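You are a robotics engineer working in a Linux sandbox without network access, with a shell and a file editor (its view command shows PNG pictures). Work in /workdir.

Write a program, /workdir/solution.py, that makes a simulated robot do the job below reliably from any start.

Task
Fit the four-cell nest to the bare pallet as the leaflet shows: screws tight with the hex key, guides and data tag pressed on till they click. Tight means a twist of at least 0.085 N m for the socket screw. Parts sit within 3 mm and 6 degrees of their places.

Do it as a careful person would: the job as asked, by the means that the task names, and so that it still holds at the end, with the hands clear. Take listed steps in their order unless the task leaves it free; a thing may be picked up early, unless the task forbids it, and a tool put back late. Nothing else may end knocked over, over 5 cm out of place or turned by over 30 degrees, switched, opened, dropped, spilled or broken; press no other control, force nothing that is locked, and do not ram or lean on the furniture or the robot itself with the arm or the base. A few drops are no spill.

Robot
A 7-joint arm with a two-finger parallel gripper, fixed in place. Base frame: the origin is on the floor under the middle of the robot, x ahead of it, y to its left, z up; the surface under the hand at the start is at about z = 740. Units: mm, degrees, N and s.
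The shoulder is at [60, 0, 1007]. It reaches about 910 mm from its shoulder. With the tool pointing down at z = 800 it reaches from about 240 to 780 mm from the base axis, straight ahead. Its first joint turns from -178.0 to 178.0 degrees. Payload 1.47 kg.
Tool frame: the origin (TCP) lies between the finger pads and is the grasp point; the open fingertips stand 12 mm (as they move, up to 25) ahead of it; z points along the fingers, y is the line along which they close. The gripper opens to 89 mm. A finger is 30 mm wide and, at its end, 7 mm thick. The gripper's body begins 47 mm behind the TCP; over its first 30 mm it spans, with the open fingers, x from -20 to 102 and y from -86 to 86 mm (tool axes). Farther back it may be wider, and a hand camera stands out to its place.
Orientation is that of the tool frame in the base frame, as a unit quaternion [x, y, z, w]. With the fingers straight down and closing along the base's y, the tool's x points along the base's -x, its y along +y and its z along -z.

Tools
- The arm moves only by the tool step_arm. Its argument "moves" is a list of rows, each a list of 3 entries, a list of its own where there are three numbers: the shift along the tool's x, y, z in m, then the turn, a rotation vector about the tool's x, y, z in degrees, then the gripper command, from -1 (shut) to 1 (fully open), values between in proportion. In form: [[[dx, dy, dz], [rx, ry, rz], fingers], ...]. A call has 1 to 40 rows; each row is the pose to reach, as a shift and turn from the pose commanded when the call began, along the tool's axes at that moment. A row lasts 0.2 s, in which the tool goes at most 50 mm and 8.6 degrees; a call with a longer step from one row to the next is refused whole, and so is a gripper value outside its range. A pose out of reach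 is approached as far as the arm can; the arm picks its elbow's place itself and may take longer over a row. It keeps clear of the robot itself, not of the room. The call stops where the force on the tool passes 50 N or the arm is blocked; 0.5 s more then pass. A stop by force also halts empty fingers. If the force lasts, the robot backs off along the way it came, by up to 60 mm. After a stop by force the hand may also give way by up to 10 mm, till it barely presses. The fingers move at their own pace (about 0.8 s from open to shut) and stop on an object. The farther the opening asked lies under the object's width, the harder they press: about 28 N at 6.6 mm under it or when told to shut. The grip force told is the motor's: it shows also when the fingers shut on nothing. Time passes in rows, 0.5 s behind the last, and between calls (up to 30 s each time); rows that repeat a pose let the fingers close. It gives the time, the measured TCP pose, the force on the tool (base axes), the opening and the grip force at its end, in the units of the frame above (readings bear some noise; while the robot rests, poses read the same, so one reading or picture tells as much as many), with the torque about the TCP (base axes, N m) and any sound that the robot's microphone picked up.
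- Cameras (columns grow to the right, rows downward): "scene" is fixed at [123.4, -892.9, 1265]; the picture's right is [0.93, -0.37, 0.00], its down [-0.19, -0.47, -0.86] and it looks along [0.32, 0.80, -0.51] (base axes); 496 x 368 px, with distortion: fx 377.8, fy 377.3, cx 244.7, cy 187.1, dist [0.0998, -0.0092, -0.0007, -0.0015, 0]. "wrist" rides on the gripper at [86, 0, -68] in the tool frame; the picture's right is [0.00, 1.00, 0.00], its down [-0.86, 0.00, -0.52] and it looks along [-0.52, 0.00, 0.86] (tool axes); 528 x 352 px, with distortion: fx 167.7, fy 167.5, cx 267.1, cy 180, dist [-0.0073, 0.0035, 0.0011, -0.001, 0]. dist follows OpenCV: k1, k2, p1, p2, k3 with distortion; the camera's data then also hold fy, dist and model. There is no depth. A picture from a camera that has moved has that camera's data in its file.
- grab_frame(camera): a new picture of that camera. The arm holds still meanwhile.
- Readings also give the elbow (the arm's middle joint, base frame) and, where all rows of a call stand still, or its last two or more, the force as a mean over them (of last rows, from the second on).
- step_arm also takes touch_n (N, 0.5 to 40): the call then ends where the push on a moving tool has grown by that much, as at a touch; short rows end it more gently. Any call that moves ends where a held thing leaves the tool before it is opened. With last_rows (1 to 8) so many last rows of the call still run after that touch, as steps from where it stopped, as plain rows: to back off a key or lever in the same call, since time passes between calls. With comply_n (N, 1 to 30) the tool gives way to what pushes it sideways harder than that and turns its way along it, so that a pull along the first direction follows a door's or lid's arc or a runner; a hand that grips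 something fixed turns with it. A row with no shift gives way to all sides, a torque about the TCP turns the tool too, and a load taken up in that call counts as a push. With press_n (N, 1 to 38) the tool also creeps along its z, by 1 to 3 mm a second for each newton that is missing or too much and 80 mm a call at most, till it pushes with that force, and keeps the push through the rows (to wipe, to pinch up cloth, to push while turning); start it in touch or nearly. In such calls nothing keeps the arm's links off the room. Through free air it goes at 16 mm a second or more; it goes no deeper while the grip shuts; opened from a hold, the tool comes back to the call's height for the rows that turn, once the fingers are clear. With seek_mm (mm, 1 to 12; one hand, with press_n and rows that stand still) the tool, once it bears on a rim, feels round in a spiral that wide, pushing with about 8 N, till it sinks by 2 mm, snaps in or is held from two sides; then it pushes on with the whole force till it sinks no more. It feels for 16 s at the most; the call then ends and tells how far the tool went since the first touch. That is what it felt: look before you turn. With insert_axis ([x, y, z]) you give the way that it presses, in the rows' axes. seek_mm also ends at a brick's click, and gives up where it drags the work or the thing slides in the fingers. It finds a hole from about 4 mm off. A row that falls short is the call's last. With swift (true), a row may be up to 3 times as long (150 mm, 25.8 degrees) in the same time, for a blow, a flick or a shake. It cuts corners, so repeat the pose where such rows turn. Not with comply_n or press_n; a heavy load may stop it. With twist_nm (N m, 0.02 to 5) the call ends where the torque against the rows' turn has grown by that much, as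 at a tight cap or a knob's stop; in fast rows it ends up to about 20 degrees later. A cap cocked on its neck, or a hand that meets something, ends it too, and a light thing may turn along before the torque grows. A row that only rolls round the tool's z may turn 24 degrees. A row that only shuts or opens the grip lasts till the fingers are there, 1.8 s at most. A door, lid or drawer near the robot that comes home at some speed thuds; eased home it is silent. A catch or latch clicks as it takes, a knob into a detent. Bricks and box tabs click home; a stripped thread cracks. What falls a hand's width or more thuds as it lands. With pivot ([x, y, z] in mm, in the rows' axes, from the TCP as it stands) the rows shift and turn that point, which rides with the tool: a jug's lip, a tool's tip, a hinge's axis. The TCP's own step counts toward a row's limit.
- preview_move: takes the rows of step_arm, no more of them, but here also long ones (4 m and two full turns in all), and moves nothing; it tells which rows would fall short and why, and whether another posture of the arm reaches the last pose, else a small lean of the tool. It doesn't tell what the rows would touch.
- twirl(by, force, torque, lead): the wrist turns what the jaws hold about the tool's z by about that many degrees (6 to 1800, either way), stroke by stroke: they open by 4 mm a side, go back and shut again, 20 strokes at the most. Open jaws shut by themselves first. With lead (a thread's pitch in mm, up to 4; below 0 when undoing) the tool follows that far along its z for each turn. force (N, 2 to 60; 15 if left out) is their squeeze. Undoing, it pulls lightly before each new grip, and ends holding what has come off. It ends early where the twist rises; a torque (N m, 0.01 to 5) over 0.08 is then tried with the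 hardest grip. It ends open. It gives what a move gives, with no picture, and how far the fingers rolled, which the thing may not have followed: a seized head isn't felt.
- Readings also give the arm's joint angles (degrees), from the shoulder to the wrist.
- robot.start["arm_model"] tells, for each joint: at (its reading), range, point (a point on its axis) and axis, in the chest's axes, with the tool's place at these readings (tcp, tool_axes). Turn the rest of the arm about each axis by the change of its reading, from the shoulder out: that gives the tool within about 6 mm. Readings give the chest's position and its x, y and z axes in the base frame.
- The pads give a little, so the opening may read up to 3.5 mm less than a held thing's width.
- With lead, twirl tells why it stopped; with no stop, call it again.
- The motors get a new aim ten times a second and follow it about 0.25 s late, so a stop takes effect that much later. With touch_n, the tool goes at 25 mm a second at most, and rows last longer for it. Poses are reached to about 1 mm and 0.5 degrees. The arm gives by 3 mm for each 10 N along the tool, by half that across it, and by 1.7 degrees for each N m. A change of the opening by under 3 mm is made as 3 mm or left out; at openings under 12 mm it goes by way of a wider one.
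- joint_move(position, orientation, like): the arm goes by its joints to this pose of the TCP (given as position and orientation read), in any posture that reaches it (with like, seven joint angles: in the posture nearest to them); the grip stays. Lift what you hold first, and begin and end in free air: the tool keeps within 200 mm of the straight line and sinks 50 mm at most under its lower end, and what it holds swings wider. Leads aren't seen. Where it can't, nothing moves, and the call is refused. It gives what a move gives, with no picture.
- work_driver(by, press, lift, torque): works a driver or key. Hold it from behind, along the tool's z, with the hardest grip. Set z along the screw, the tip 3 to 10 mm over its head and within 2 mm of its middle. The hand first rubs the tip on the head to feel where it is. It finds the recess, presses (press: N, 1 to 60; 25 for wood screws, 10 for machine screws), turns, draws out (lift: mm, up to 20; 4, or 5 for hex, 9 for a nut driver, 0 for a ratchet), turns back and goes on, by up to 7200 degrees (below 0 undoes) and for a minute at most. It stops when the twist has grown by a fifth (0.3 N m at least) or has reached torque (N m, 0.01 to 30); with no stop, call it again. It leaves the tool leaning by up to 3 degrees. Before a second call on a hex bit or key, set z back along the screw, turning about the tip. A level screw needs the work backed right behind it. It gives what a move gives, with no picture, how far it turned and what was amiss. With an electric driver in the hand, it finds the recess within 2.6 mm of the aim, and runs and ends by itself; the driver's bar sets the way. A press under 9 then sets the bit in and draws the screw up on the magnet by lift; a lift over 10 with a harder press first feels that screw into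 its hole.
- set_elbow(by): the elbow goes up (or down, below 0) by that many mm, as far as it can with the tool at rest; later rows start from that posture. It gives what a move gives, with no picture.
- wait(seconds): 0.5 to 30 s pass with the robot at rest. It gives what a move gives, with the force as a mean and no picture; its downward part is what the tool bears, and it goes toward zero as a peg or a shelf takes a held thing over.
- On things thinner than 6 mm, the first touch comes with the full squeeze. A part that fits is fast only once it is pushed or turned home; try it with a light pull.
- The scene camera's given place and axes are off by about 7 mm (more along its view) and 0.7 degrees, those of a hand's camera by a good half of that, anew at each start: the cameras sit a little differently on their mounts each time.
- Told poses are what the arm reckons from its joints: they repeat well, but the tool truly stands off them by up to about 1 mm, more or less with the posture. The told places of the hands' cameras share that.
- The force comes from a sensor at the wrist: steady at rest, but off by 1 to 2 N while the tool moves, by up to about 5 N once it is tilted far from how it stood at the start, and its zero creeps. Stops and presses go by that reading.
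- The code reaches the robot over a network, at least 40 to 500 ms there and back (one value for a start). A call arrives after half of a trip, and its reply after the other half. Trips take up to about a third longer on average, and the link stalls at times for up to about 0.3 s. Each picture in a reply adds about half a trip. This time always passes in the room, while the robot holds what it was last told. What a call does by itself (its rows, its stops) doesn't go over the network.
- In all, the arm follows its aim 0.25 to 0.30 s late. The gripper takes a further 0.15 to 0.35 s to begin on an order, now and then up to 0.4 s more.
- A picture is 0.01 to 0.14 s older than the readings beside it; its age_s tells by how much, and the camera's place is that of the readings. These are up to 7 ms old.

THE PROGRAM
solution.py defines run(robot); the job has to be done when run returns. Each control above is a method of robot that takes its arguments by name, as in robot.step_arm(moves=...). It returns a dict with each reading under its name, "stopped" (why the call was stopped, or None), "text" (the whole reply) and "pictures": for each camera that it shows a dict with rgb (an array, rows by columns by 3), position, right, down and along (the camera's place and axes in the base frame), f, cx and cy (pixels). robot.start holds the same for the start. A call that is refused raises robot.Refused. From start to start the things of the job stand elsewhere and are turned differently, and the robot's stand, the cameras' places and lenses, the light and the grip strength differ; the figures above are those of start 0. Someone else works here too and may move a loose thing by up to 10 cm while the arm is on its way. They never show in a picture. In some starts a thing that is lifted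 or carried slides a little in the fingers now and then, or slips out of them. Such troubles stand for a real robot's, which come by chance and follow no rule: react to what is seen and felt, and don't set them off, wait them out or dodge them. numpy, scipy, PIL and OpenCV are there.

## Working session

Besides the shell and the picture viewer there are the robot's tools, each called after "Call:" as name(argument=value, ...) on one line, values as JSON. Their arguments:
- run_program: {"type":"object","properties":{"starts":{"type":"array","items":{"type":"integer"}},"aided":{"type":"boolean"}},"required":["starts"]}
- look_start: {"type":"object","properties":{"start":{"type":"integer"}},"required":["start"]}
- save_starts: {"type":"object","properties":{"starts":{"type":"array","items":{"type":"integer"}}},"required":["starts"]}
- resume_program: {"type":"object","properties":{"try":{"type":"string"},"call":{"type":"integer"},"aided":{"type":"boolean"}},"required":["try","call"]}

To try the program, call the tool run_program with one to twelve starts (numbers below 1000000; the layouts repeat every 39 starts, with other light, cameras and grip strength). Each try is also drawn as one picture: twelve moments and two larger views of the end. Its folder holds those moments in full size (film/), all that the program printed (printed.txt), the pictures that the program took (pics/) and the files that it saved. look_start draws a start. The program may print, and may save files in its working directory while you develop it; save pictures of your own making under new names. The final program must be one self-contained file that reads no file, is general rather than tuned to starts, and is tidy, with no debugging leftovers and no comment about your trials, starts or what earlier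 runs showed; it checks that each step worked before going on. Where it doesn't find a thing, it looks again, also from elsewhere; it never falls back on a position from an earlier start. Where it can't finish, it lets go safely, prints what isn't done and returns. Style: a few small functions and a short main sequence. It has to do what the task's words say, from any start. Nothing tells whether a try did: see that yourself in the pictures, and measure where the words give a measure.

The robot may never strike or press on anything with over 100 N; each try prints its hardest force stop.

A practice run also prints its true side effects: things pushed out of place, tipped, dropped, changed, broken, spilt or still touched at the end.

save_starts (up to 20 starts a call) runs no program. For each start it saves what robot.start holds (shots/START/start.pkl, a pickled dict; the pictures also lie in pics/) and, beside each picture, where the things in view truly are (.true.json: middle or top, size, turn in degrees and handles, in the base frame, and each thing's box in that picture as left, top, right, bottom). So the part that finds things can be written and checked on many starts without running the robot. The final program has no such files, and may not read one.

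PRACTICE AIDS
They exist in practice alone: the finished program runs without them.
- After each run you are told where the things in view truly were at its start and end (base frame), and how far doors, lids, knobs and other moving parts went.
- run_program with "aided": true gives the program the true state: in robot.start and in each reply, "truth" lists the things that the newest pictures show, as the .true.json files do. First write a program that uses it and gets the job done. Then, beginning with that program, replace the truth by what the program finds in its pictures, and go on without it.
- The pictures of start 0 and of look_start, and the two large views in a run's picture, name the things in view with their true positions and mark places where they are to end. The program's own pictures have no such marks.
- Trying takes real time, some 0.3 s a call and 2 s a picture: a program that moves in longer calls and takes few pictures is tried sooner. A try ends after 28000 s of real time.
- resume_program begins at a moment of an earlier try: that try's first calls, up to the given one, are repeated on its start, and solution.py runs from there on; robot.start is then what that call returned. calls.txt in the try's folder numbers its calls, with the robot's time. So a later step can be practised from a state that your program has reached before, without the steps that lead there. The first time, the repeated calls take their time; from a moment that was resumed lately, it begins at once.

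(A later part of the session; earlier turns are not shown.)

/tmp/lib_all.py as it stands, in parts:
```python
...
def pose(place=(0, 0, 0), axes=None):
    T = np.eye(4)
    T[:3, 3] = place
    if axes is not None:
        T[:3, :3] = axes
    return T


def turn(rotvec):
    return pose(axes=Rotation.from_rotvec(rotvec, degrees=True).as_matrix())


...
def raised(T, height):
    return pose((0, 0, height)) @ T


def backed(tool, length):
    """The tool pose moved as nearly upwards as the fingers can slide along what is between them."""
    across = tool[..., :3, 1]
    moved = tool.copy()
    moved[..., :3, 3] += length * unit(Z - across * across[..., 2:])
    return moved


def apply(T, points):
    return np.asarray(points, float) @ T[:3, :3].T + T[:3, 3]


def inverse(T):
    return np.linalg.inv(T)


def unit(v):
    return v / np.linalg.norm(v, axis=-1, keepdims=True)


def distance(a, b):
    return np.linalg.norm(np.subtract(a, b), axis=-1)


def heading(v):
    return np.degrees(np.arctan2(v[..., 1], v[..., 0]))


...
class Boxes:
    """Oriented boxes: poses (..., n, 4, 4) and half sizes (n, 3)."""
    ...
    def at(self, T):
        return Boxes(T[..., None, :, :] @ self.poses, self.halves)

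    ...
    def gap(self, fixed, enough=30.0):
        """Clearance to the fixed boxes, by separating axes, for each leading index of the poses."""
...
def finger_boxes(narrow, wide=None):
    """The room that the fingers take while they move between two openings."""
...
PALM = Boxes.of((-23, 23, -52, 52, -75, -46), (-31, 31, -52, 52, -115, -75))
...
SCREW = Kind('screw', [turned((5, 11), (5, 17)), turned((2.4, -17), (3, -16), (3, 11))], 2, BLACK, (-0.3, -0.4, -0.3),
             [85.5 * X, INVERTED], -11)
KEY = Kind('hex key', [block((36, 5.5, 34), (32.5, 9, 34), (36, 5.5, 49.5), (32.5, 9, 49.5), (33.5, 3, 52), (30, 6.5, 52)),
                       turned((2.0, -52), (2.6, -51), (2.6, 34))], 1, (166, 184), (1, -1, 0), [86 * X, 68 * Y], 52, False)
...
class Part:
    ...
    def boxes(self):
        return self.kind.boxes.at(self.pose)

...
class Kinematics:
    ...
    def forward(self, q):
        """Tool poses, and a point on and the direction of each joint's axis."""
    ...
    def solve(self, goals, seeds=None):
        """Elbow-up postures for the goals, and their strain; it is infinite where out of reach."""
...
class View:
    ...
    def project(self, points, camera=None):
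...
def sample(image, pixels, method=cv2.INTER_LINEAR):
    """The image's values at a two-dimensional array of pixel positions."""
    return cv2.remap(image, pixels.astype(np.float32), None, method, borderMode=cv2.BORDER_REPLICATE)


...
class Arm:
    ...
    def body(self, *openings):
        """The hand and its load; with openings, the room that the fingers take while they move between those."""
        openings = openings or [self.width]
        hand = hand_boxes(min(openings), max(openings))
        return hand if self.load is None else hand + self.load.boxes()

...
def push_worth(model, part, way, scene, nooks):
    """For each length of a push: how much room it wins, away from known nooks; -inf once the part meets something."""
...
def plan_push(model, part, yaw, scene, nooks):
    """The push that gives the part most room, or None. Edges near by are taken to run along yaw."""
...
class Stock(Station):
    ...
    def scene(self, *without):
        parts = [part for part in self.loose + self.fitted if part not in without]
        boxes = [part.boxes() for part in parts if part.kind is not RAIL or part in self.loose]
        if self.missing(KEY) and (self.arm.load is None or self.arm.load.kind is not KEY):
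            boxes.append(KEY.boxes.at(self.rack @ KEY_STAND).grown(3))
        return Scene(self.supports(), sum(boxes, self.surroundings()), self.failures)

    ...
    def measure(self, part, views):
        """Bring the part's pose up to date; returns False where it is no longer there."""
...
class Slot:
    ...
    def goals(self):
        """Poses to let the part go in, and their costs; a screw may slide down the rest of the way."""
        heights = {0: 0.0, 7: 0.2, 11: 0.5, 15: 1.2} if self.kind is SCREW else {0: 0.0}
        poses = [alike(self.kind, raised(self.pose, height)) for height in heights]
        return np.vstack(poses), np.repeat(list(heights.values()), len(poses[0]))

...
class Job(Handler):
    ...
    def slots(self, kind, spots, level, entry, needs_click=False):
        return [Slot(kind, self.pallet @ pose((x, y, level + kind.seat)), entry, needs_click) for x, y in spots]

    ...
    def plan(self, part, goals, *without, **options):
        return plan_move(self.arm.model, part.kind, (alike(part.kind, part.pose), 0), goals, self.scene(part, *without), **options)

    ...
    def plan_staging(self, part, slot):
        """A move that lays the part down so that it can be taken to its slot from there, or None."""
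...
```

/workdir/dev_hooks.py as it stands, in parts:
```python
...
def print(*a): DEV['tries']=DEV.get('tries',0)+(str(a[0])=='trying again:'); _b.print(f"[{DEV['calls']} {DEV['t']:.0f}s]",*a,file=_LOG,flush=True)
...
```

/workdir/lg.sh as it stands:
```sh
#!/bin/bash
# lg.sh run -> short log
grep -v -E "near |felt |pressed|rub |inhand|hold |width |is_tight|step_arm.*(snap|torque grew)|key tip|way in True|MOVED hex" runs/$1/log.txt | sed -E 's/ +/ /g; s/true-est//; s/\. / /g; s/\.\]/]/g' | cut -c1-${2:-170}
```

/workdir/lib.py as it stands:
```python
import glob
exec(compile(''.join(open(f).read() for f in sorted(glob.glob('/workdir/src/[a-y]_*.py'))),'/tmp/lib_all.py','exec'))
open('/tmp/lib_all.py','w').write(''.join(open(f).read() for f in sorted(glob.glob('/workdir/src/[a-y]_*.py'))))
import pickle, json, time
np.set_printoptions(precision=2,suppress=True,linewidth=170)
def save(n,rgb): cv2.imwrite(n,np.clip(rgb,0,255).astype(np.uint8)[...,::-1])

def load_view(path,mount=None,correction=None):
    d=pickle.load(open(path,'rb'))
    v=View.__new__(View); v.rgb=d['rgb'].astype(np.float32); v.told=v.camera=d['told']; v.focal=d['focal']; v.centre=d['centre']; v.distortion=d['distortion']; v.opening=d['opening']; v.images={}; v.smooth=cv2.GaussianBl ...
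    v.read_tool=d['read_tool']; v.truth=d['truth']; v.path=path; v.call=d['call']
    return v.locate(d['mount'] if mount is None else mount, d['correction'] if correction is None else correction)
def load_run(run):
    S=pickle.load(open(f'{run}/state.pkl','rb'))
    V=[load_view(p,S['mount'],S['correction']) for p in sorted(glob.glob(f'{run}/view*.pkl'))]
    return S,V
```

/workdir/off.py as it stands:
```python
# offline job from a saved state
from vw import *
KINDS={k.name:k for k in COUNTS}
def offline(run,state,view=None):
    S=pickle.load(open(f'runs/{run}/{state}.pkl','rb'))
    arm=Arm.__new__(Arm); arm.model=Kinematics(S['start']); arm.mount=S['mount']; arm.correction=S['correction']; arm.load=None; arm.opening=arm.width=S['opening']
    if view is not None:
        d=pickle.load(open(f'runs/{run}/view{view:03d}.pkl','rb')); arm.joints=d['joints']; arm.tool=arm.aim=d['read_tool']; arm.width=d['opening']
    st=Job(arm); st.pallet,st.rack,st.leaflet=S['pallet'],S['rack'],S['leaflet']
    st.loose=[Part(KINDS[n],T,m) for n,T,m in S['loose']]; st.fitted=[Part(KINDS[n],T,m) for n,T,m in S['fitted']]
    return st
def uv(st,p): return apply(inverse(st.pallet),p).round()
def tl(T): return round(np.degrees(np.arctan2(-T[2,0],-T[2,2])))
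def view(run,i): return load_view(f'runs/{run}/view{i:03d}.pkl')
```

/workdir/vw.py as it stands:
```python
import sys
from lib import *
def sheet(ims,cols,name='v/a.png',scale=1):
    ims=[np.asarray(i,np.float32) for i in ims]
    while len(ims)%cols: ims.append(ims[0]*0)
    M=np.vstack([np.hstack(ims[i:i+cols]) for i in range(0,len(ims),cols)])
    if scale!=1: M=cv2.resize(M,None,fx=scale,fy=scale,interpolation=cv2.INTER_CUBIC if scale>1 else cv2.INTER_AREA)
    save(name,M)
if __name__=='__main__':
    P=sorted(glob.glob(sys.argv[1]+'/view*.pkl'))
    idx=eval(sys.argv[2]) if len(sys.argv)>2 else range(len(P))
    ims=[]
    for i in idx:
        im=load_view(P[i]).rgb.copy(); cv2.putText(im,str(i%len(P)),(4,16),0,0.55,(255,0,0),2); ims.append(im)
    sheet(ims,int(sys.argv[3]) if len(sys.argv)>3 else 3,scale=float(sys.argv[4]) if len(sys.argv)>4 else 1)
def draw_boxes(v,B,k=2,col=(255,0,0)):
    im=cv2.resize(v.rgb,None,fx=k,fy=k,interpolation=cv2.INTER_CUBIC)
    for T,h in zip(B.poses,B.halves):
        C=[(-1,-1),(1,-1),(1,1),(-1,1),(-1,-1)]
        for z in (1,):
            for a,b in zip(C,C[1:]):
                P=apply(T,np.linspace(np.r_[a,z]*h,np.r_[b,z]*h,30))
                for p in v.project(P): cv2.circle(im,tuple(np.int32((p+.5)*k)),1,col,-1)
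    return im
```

```bash
cd /workdir && cat > t20.py <<'E'
from off import *
def dbg(run,state,view,kind,xy,slotxy,staging=False):
    st=offline(run,state,view); m=st.arm.model
    p=min((p for p in st.loose if p.kind is kind),key=lambda p:distance(uv(st,p.place)[:2],xy))
    slot=st.slots(SCREW,[slotxy],27,23)[0]
    pl=st.plan(p,slot.goals()) or st.plan_staging(p,slot)
    tool=pl.start@pl.hold
    print(run,uv(st,p.place),pl.cost,tl(tool),tool[:3,3],pl.joints[0])
    A=[backed(tool,h) for h in (0,12,27,45)]
    q,s=m.solve(A,pl.joints[0]); T,P,_=m.forward(q)
    print(q,s,distance(T[:,:3,3],np.array(A)[:,:3,3]),distance(P[:,5],m.shoulder))
dbg('037_start33','state101',29,SCREW,(161,-178),(-108,45))
dbg('037_start27','state250',62,SCREW,(433,25),(-108,-45))
dbg('037_start27','state136',39,SCREW,(464,87),(108,-45))
dbg('037_start34','state128',35,SCREW,(162,144),(108,-45))
E
python3 t20.py; ./lg.sh 037_start34 200 | sed -n '22,30p'; ./lg.sh 037_start31 200 | sed -n '16,30p'
```

```text
037_start33 [ 161. -178.  -26.] 5.897350802867276 26 [314.89 179.45 769.86] [  24.3    -4.15    6.24  163.64 -106.33   10.33  -50.79]
[[  29.54   -4.59    0.07  163.45 -103.78   10.24  -54.42]
 [  28.41   -8.5     0.66  165.64  -94.82    9.68  -64.  ]
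 [  26.75  -14.1     2.54  166.    -80.47    9.36  -78.19]
 [  30.25  -22.54    1.76  166.    -59.29   11.92  -97.31]] [1.19 1.34  inf  inf] [ 0.    0.   30.61 76.23] [224.71 213.39 211.55 211.55]
037_start27 [433.  26. -23.] 1.6814139842099554 7 [ 101.91 -701.18  771.1 ] [-88.18  69.09   0.85  40.05   4.76  75.38  49.02]
[[-88.56  72.7    0.77  33.63   4.73  78.22  48.81]
 [-88.56  72.05   0.76  32.86   4.72  79.63  48.92]
 [-88.57  71.7    0.75  31.07   4.7   81.77  49.1 ]
 [-88.57  72.88   0.76  25.97   4.65  85.68  49.4 ]] [inf inf inf inf] [0. 0. 0. 0.] [645.97 646.35 647.15 648.55]
037_start27 [463.  87. -26.] 5.032015499805096 18 [ 111.88 -757.45  769.28] [-90.24  63.11   2.72  57.65  11.78  45.41 135.5 ]
[[-89.7   64.55   2.31  54.53  11.8   47.02 136.1 ]
 [-89.7   63.35   2.25  54.72  11.72  48.01 136.34]
 [-89.7   61.96   2.16  54.76  11.6   49.34 136.66]
 [-89.7   60.46   2.06  54.49  11.45  51.08 137.06]] [0.86 0.85 0.85 0.86] [0. 0. 0. 0.] [624.41 624.11 624.06 624.46]
037_start34 [161. 144. -26.] 6.347190081182837 0 [704.36 346.45 767.33] [ 29.59  70.63  -0.73  39.39  -3.82  68.51 161.56]
[[ 29.73  78.33  -0.66  24.99  -3.73  75.21 161.35]
 [ 29.81  76.78  -0.64  25.89  -3.74  75.86 161.37]
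 [ 29.9   76.11  -0.65  24.69  -3.71  77.73 161.34]
 [ 30.05  75.51  -0.84  22.89  -3.49  80.07 161.25]] [inf inf inf inf] [0.01 0.   0.01 0.29] [648.75 648.64 648.78 648.85]
[181 321s] take screw [310 113 -26] m0.91 cost 1.7 w 10 25 tilts 27 27 to [-165 -70 4] view 46
[200 358s] take screw [-164 -70 4] m0.90 cost 2.4 w 10 25 tilts -63 22 to [-108 -45 23] view 49
[220 388s] DONE screw  [ 0.99 -0.49 -0.24] tilt 0 0.0 yaw -48.0 -44.9 
[220 388s] === tighten screw [108 45 16]
[225 397s] take hex key [390 30 26] m0.87 cost 0.0 w 18 33 tilts 0 0 to [390 30 26] view 54
[225 397s] trying again: the pose is out of reach
[231 406s] take hex key [390 30 26] m0.73 cost 0.0 w 18 33 tilts 0 0 to [390 30 26] view 56
[231 406s] trying again: the pose is out of reach
[236 414s] take hex key [390 29 26] m0.77 cost 0.0 w 18 33 tilts -1 0 to [390 30 26] view 58
[126 228s] take screw [ 257 -168 -26] m0.94 cost 5.4 w 10 25 tilts 18 -68 to [108 -45 31] view 35
[146 260s] DONE screw  [ 0.17 0.29 -0.24] tilt 0 0.0 yaw -47.0 -45.0 
[146 260s] === advance screw [-108 -45 16]
[152 271s] SHOVE screw [257 -21 -23] [ 0 39 0] False 0 25
[163 307s] CLEAR stop post [365 -36 -10]
[168 330s] take stop post [365 -36 -10] m0.82 cost 0.9 w 16 31 tilts 0 0 to [ 300 -185 -14] view 44
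[187 366s] trying again: there is no way to take the screw
[191 384s] trying again: there is no way to take the screw
[195 401s] trying again: there is no way to take the screw
[199 416s] trying again: there is no way to take the screw
[203 432s] trying again: there is no way to take the screw
[207 448s] trying again: there is no way to take the screw
[211 464s] trying again: there is no way to take the screw
[215 480s] trying again: there is no way to take the screw
[219 496s] trying again: there is no way to take the screw
```

```bash
cd /workdir && python3 vw.py runs/037_start31 "[38,39,41,42,47,48]" 2 1; ls runs/037_start31/state*; grep -n "near\|felt" runs/037_start31/log.txt | sed -n '/\[15[0-9] /,/\[19[0-9] /p' | head -12
```

```text
runs/037_start31/state.pkl
runs/037_start31/state121.pkl
runs/037_start31/state146.pkl
runs/037_start31/state52.pkl
runs/037_start31/state73.pkl
runs/037_start31/state97.pkl
62:[156 294s]     felt -1.6
63:[163 307s]     near 40 [-0.4  0.3 -0. ] m0.81
65:[168 330s]     near 42 [ 0.4 -0.4  0. ] m0.67
67:[172 338s]     near 44 [0. 0. 0.] m0.00
68:[174 343s]     felt -1.0
70:[181 355s]     felt 0.1
71:[187 366s]     near 45 [-0.5  0.3 -0. ] m0.85
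73:[191 384s]     near 47 [0.3 0.3 0. ] m0.78
```

View /workdir/v/a.png

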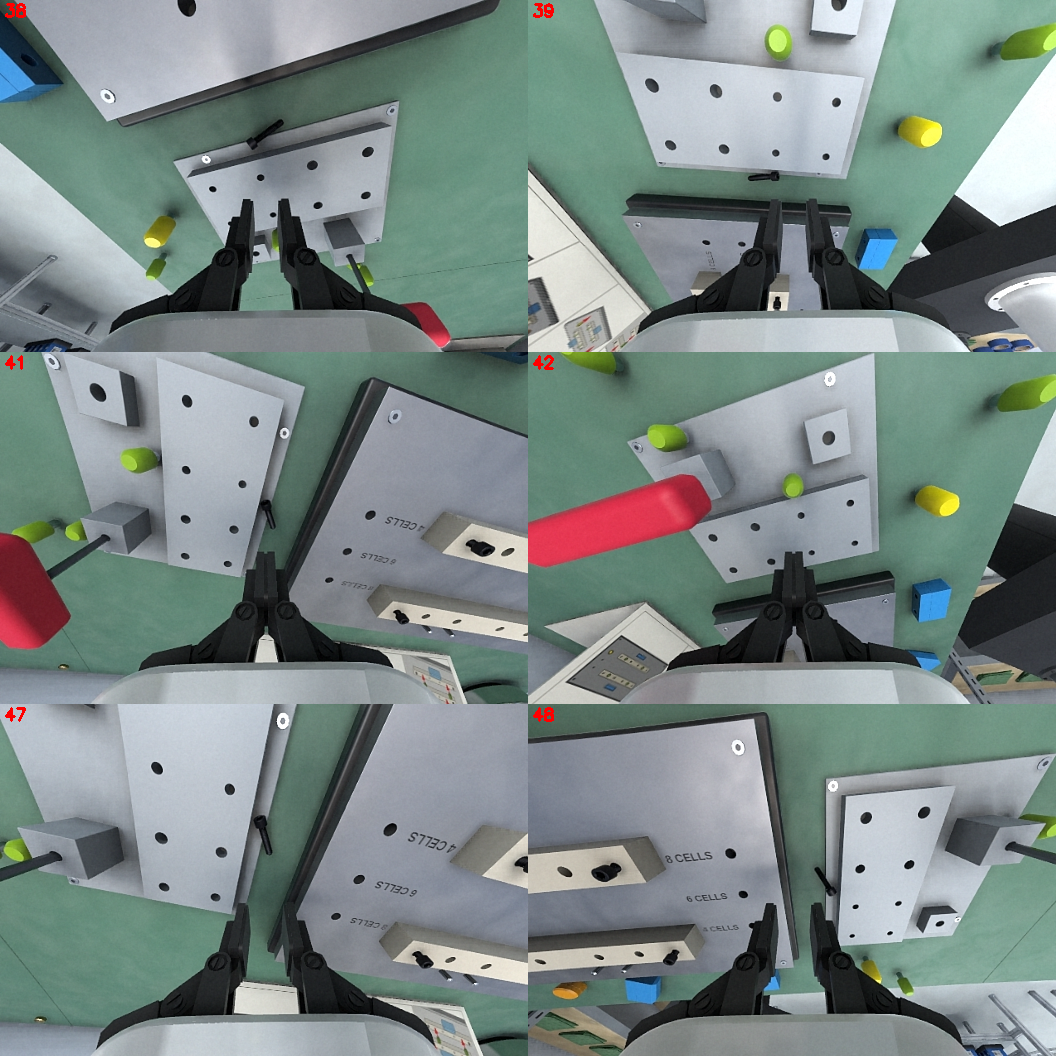

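```bash
cd /workdir && cat > t21.py <<'E'
from off import *
st=offline('037_start31','state146',48); m=st.arm.model
p=[p for p in st.loose if p.kind is SCREW][0]
V=[view('037_start31',i) for i in (47,48)]
print(st.measure(p,V),uv(st,p.place),p.match,(inverse(st.pallet)@p.pose)[:3,2],uv(st,apply(p.pose,(0,0,17))),uv(st,apply(p.pose,(0,0,-17))))
pickle.dump(p.pose,open('s31.pkl','wb'))
print([(q.kind.name,uv(st,q.place)) for q in st.loose])
sc=st.scene(p)
for side in np.arange(0,360,22.5):
    way=turn(Z*(heading(st.pallet[:3,0])+side))[:3,0]
    print(side,push_worth(m,p,way,sc,[]).round(0))
way=unit(p.pose[:3,2]*[1,1,0]); print('shank',push_worth(m,p,way,sc,[]).round(0))
print(plan_push(m,p,heading(st.pallet[:3,0]),sc,[]))
E
python3 t21.py
```

```text
True [259.  -7. -23.] 0.8539979310651862 [ 0.48 -0.85  0.24] [267. -21. -19.] [251.   8. -27.]
[('hex key', array([390.,  30.,  26.])), ('side guide', array([ 154., -176.,  -21.])), ('side guide', array([ -34., -178.,  -21.])), ('data tag', array([-156., -170.,  -22.])), ('coding peg', array([ 320., -149.,  -11.])), ('stop post', array([470.,  57., -14.])), ('stop post', array([420.,  38., -10.])), ('stop post', array([365., -36., -10.])), ('stop post', array([ 380., -197.,  -14.])), ('screw', array([259.,  -7., -23.]))]
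0.0 [-inf -inf -inf -inf -inf -inf -inf -inf -inf -inf -inf -inf -inf]
22.5 [-inf -inf -inf -inf -inf -inf -inf -inf -inf -inf -inf -inf -inf]
45.0 [-inf -inf -inf -inf -inf -inf -inf -inf -inf -inf -inf -inf -inf]
67.5 [-inf -inf -inf -inf -inf -inf -inf -inf -inf -inf -inf -inf -inf]
90.0 [-inf -inf   1.   1.   2.   2.   2.   2.   2.   2.   2.   1.   1.]
112.5 [-inf -inf   2.   3.   3.   5.   6.   7.   9.   7.   4.   2. -inf]
135.0 [-inf -inf   3.   4.   7.   6.   3. -inf -inf -inf -inf -inf -inf]
157.5 [-inf -inf   3.   6.   5. -inf -inf -inf -inf -inf -inf -inf -inf]
180.0 [-inf -inf   4.   8.   3. -inf -inf -inf -inf -inf -inf -inf -inf]
202.5 [-inf -inf   3.   6.   5. -inf -inf -inf -inf -inf -inf -inf -inf]
225.0 [-inf -inf   3.   4.   7.   6.   3. -inf -inf -inf -inf -inf -inf]
247.5 [-inf -inf   2.   3.   3.   5.   6.   7.   9.   7.   4.   2. -inf]
270.0 [-inf -inf   1.   1.   2.   2.   2.   2.   2.   2.   2.   1.   1.]
292.5 [-inf -inf -inf -inf -inf -inf -inf -inf -inf -inf -inf -inf -inf]
315.0 [-inf -inf -inf -inf -inf -inf -inf -inf -inf -inf -inf -inf -inf]
337.5 [-inf -inf -inf -inf -inf -inf -inf -inf -inf -inf -inf -inf -inf]
shank [-inf -inf -inf -inf -inf -inf -inf -inf -inf -inf -inf -inf -inf]
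None
```

```bash
cd /workdir && python3 vw.py runs/037_start27 "[38,39,40,58]" 2 1; ls runs/037_start27/film; python3 - <<'E'
from off import *
for i in (40,43,46,49,52,55,58):
    d=pickle.load(open(f'runs/037_start27/view{i:03d}.pkl','rb')); print(i,d['read_tool'][:3,3],d['read_tool'][:3,0],d['read_tool'][:3,2],d['joints'])
st=offline('037_start27','state136',40); arm=st.arm
for p in st.loose: print(p.kind.name, uv(st,p.place), arm.body().at(arm.tool).gap(p.boxes()))
E
```

```text
00_0s.png
01_25s.png
02_51s.png
03_89s.png
04_115s.png
05_143s.png
06_200s.png
07_252s.png
08_313s.png
09_391s.png
10_494s.png
11_603s.png
40 [ 112.2 -757.2  814. ] [-0.57  0.76 -0.31] [ 0.19 -0.25 -0.95] [-87.8  60.2  -1.4  55.   14.9  50.9 136.7]
43 [ 111.6 -757.   815. ] [-0.57  0.76 -0.31] [ 0.19 -0.25 -0.95] [-88.   59.9  -1.2  55.4  14.8  50.7 136.9]
46 [ 111.7 -757.6  815. ] [-0.57  0.76 -0.31] [ 0.18 -0.25 -0.95] [-87.7  60.3  -1.8  54.5  15.   51.4 137.1]
49 [ 111.6 -757.4  814.3] [-0.57  0.76 -0.31] [ 0.18 -0.25 -0.95] [-88.2  59.9  -0.6  55.6  13.8  50.3 137.4]
52 [ 112.1 -757.1  814.4] [-0.56  0.76 -0.31] [ 0.19 -0.25 -0.95] [-87.9  60.   -1.3  55.4  14.8  50.6 137.2]
55 [ 111.6 -756.8  814.8] [-0.56  0.76 -0.31] [ 0.19 -0.25 -0.95] [-87.5  59.7  -2.   55.8  15.6  50.4 136.8]
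58 [ 111.  -757.2  814.6] [-0.57  0.76 -0.31] [ 0.18 -0.25 -0.95] [-88.3  59.8  -0.7  55.7  14.   50.3 137.4]
hex key [390.  30.  26.] 4.700902812296046
side guide [ -98. -192.  -21.] 30.0
side guide [-186. -182.  -21.] 30.0
data tag [  53. -163.  -22.] 30.0
coding peg [ 296. -145.  -10.] 30.0
stop post [ 123. -154.  -14.] 30.0
stop post [ 280. -186.  -13.] 30.0
stop post [261.  -7. -10.] 30.0
stop post [254.  47. -14.] 30.0
screw [463.  87. -26.] 30.0
screw [433.  26. -23.] 30.0
```

View /workdir/v/a.png

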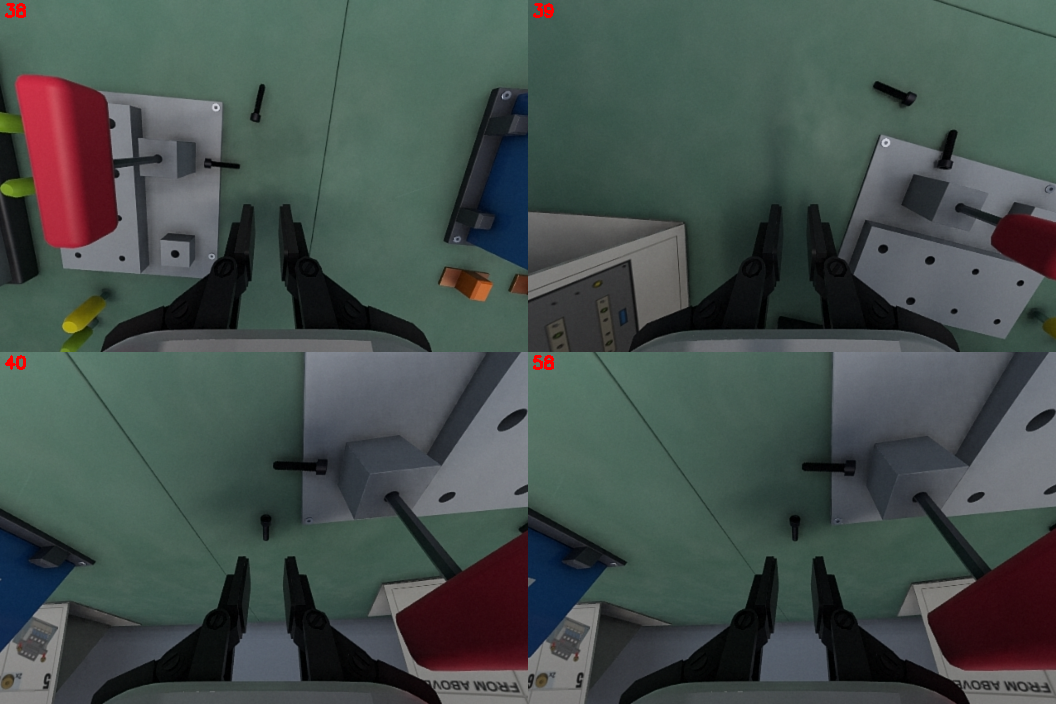

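```bash
cd /workdir && python3 - <<'E'
from off import *
st=offline('037_start27','state136',40); arm=st.arm
key=st.loose[0]
for i in (40,43,55,58):
    v=view('037_start27',i); d=pickle.load(open(f'runs/037_start27/view{i:03d}.pkl','rb'))
    print([(t['centre'],t['yaw'],t['tilt']) for t in d['truth'] if t['name']=='hex key'],key.place,heading(key.pose[:3,0]),key.pose[:3,2])
    T=raised(d['read_tool'],-3)
    print(apply(inverse(T)@key.pose,KEY.solids[0][[0,1,2,3,8,9,10,11]]).round(0).tolist())
B=arm.body().at(T)
for k in range(len(B.poses)): print(k,arm.body().poses[k][:3,3],B.halves[k],Boxes(B.poses[k:k+1],B.halves[k:k+1]).gap(key.boxes()))
E
grep -n "MOVED" runs/037_start27/log.txt | head; sed -n '/\[227/,/\[238/p' runs/037_start27/log.txt | cut -c1-150
```

```text
[([132.0, -677.0, 796.0], -45.0, 0)] [ 132.24 -676.51  795.94] -44.96553493942802 [-0.  0.  1.]
[[77.0, 54.0, -45.0], [79.0, 65.0, -45.0], [9.0, 64.0, -23.0], [11.0, 75.0, -24.0], [73.0, 54.0, -60.0], [74.0, 65.0, -60.0], [5.0, 64.0, -38.0], [6.0, 75.0, -38.0]]
[([132.0, -677.0, 796.0], -45.0, 0)] [ 132.24 -676.51  795.94] -44.96553493942802 [-0.  0.  1.]
[[77.0, 54.0, -44.0], [79.0, 65.0, -44.0], [10.0, 64.0, -22.0], [11.0, 75.0, -23.0], [73.0, 54.0, -59.0], [74.0, 65.0, -59.0], [5.0, 64.0, -37.0], [6.0, 75.0, -37.0]]
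[([132.0, -676.0, 796.0], -44.0, 0)] [ 132.24 -676.51  795.94] -44.96553493942802 [-0.  0.  1.]
[[77.0, 53.0, -44.0], [79.0, 64.0, -45.0], [10.0, 64.0, -22.0], [11.0, 75.0, -23.0], [73.0, 53.0, -59.0], [74.0, 64.0, -60.0], [5.0, 64.0, -37.0], [6.0, 75.0, -38.0]]
[([132.0, -676.0, 796.0], -43.0, 0)] [ 132.24 -676.51  795.94] -44.96553493942802 [-0.  0.  1.]
[[77.0, 54.0, -45.0], [79.0, 65.0, -45.0], [9.0, 65.0, -23.0], [11.0, 76.0, -23.0], [72.0, 54.0, -59.0], [74.0, 65.0, -60.0], [5.0, 65.0, -37.0], [6.0, 76.0, -38.0]]
0 [  0.   -15.9    4.99] [15.2  3.5 20. ] 30.0
1 [  0.   -18.9    0.99] [11.   6.5 16. ] 30.0
2 [  0.   -23.4  -21.51] [15.  11.   8.5] 30.0
3 [  0.  -37.7 -62.5] [ 8.  17.7 37.5] 30.0
4 [ 0.   15.9   4.99] [15.2  3.5 20. ] 30.0
5 [ 0.   18.9   0.99] [11.   6.5 16. ] 30.0
6 [  0.    23.4  -21.51] [15.  11.   8.5] 25.540632796700017
7 [  0.   37.7 -62.5] [ 8.  17.7 37.5] 5.230120958666037
8 [  0.    0.  -60.5] [23.  52.  14.5] 6.233766024712809
9 [  0.   0. -95.] [31. 52. 20.] 25.180279172029245
10 [   0.     0.  -132.5] [39.  52.  17.5] 30.0
11 [   0.    0. -220.] [50. 50. 70.] 30.0
12 [-43.5   0.  -98.5] [13.5 22.  19.5] 30.0
13 [ 89.   0. -80.] [13. 20. 13.] 30.0
14 [ 59.     0.   -98.03] [35.  8.  7.] 30.0
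[227 398s] take screw [464.  87. -26.] m0.93 cost 23.9 w 10 25 tilts 18 -68 to [108. -45.  31.] view 58
[232 405s]     near 58 [ 0.6  0.2 -0. ] m0.88
[234 410s]     felt -0.8
[237 414s]    width 9.7
[242 421s]     hold screw true-est [ 0.58 -1.37 -1.29] tilt 1 0.1 yaw -1.0 -165.0 ('in tool', array([-1.3, -1.5,  0.3]))
[242 421s]     inhand fit 59 [-0.6 -0.1  0.8] [ 0.9 -1.4 -0. ] 0.81 tilt -68
[245 425s]     felt 0.2
[246 426s]     pressed (5, 0.6) {} [-0.2  0.1 -6.2] [-0.7 -0.4 -0.2]
[246 426s]     way in True
[250 430s]     near 60 [-1.  -0.2 -0. ] m0.87
[250 430s]     DONE screw true-est [0.43 0.09 0.06] tilt 0 0.0 yaw 4.0 -135.0 
[250 430s] === advance screw [-108.  -45.   16.]
[258 443s]     near 61 [-0.3  0.8 -0. ] m0.74
[258 443s] take screw [433.  25. -23.] m0.88 cost 1.7 w 10 25 tilts 7 -3 to [150.  85.   4.] view 63
[258 443s] trying again: the pose is out of reach
[264 455s]     near 63 [ 0.  -0.1  0. ] m0.67
[264 455s] take screw [433.  26. -23.] m0.89 cost 1.8 w 10 25 tilts -7 3 to [150.  85.   4.] view 65
[264 455s] trying again: the pose is out of reach
[270 468s]     near 65 [-0.1 -0.1 -0. ] m0.65
[270 468s] take screw [433.  26. -23.] m0.88 cost 4.7 w 10 25 tilts 7 -3 to [150.  85.   4.] view 67
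[270 468s] trying again: the pose is out of reach
[276 485s]     near 67 [-0.  -0.3  0. ] m0.68
[276 485s] take screw [433.  26. -23.] m0.88 cost 4.8 w 10 25 tilts -7 3 to [150.  85.   4.] view 69
[276 485s] trying again: the pose is out of reach
[282 500s]     near 69 [-0.2  0.3 -0. ] m0.68
[282 500s] take screw [433.  25. -23.] m0.88 cost 7.7 w 10 25 tilts 7 -3 to [150.  85.   4.] view 71
[282 500s] trying again: the pose is out of reach
[288 521s]     near 71 [-0. -0. -0.] m0.69
[288 521s] take screw [433.  25. -23.] m0.86 cost 7.7 w 10 25 tilts -7 3 to [150.  85.   4.] view 73
[288 521s] trying again: the pose is out of reach
[294 541s]     near 73 [ 0.2 -0.1  0. ] m0.66
[294 541s] take screw [433.  26. -23.] m0.89 cost 10.7 w 10 25 tilts 7 -3 to [150.  85.   4.] view 75
[294 541s] trying again: the pose is out of reach
[300 563s]     near 75 [-0. -0. -0.] m0.70
[300 563s] take screw [433.  26. -23.] m0.88 cost 10.7 w 10 25 tilts -7 3 to [150.  85.   4.] view 77
[300 563s] trying again: the pose is out of reach
[306 586s]     near 77 [-0.2  0.  -0. ] m0.65
[306 586s] take screw [433.  25. -23.] m0.88 cost 13.8 w 10 25 tilts 7 -3 to [150.  85.   4.] view 79
[306 586s] trying again: the pose is out of reach
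[307 603s] WATCHDOG
```

View /workdir/runs/037_start27/film/09_391s.png

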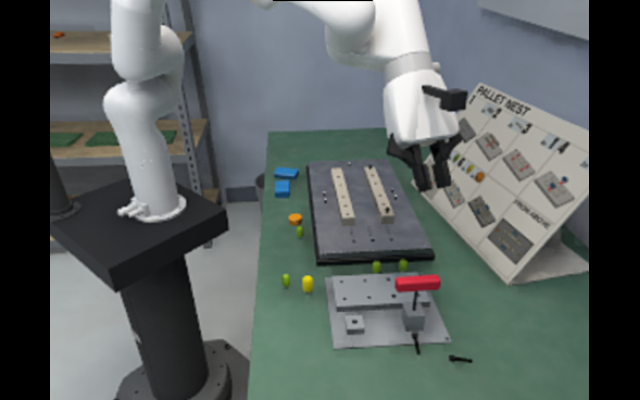

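```bash
cd /workdir && python3 - <<'E'
from off import *
import glob
want={0:None,25:None,43:None,88:None}
for f in sorted(glob.glob('runs/037_start31/view*.pkl'))+sorted(glob.glob('runs/037_start27/view*.pkl')):
    d=pickle.load(open(f,'rb'))
    for w in want:
        if abs(d['opening']-w)<2 and want[w] is None: want[w]=f
ims=[]
for w,f in want.items():
    v=load_view(f); k=3
    y,z=np.meshgrid(np.arange(-100,100,1/k),np.arange(30,-70,-1/k))
    P=apply(v.tool,np.stack([0*y+8,y,z],-1))
    im=sample(np.sqrt(v.rgb/255)*255,v.project(P))
    B=finger_boxes(v.opening)+PALM
    for T,h in zip(B.poses,B.halves):
        c=T[:3,3]; cv2.rectangle(im,(int((c[1]-h[1]+100)*k),int((30-c[2]-h[2])*k)),(int((c[1]+h[1]+100)*k),int((30-c[2]+h[2])*k)),(255,0,0),1)
    for yy in range(-80,81,20): cv2.putText(im,str(yy),(int((yy+100)*k)-8,12),0,.35,(255,255,0),1); cv2.line(im,(int((yy+100)*k),14),(int((yy+100)*k),20),(255,255,0))
    for zz in range(-60,21,20): cv2.putText(im,str(zz),(2,int((30-zz)*k)+4),0,.35,(255,255,0),1)
    ims.append(im)
sheet(ims,2)
E
```

```text
(no output)
```

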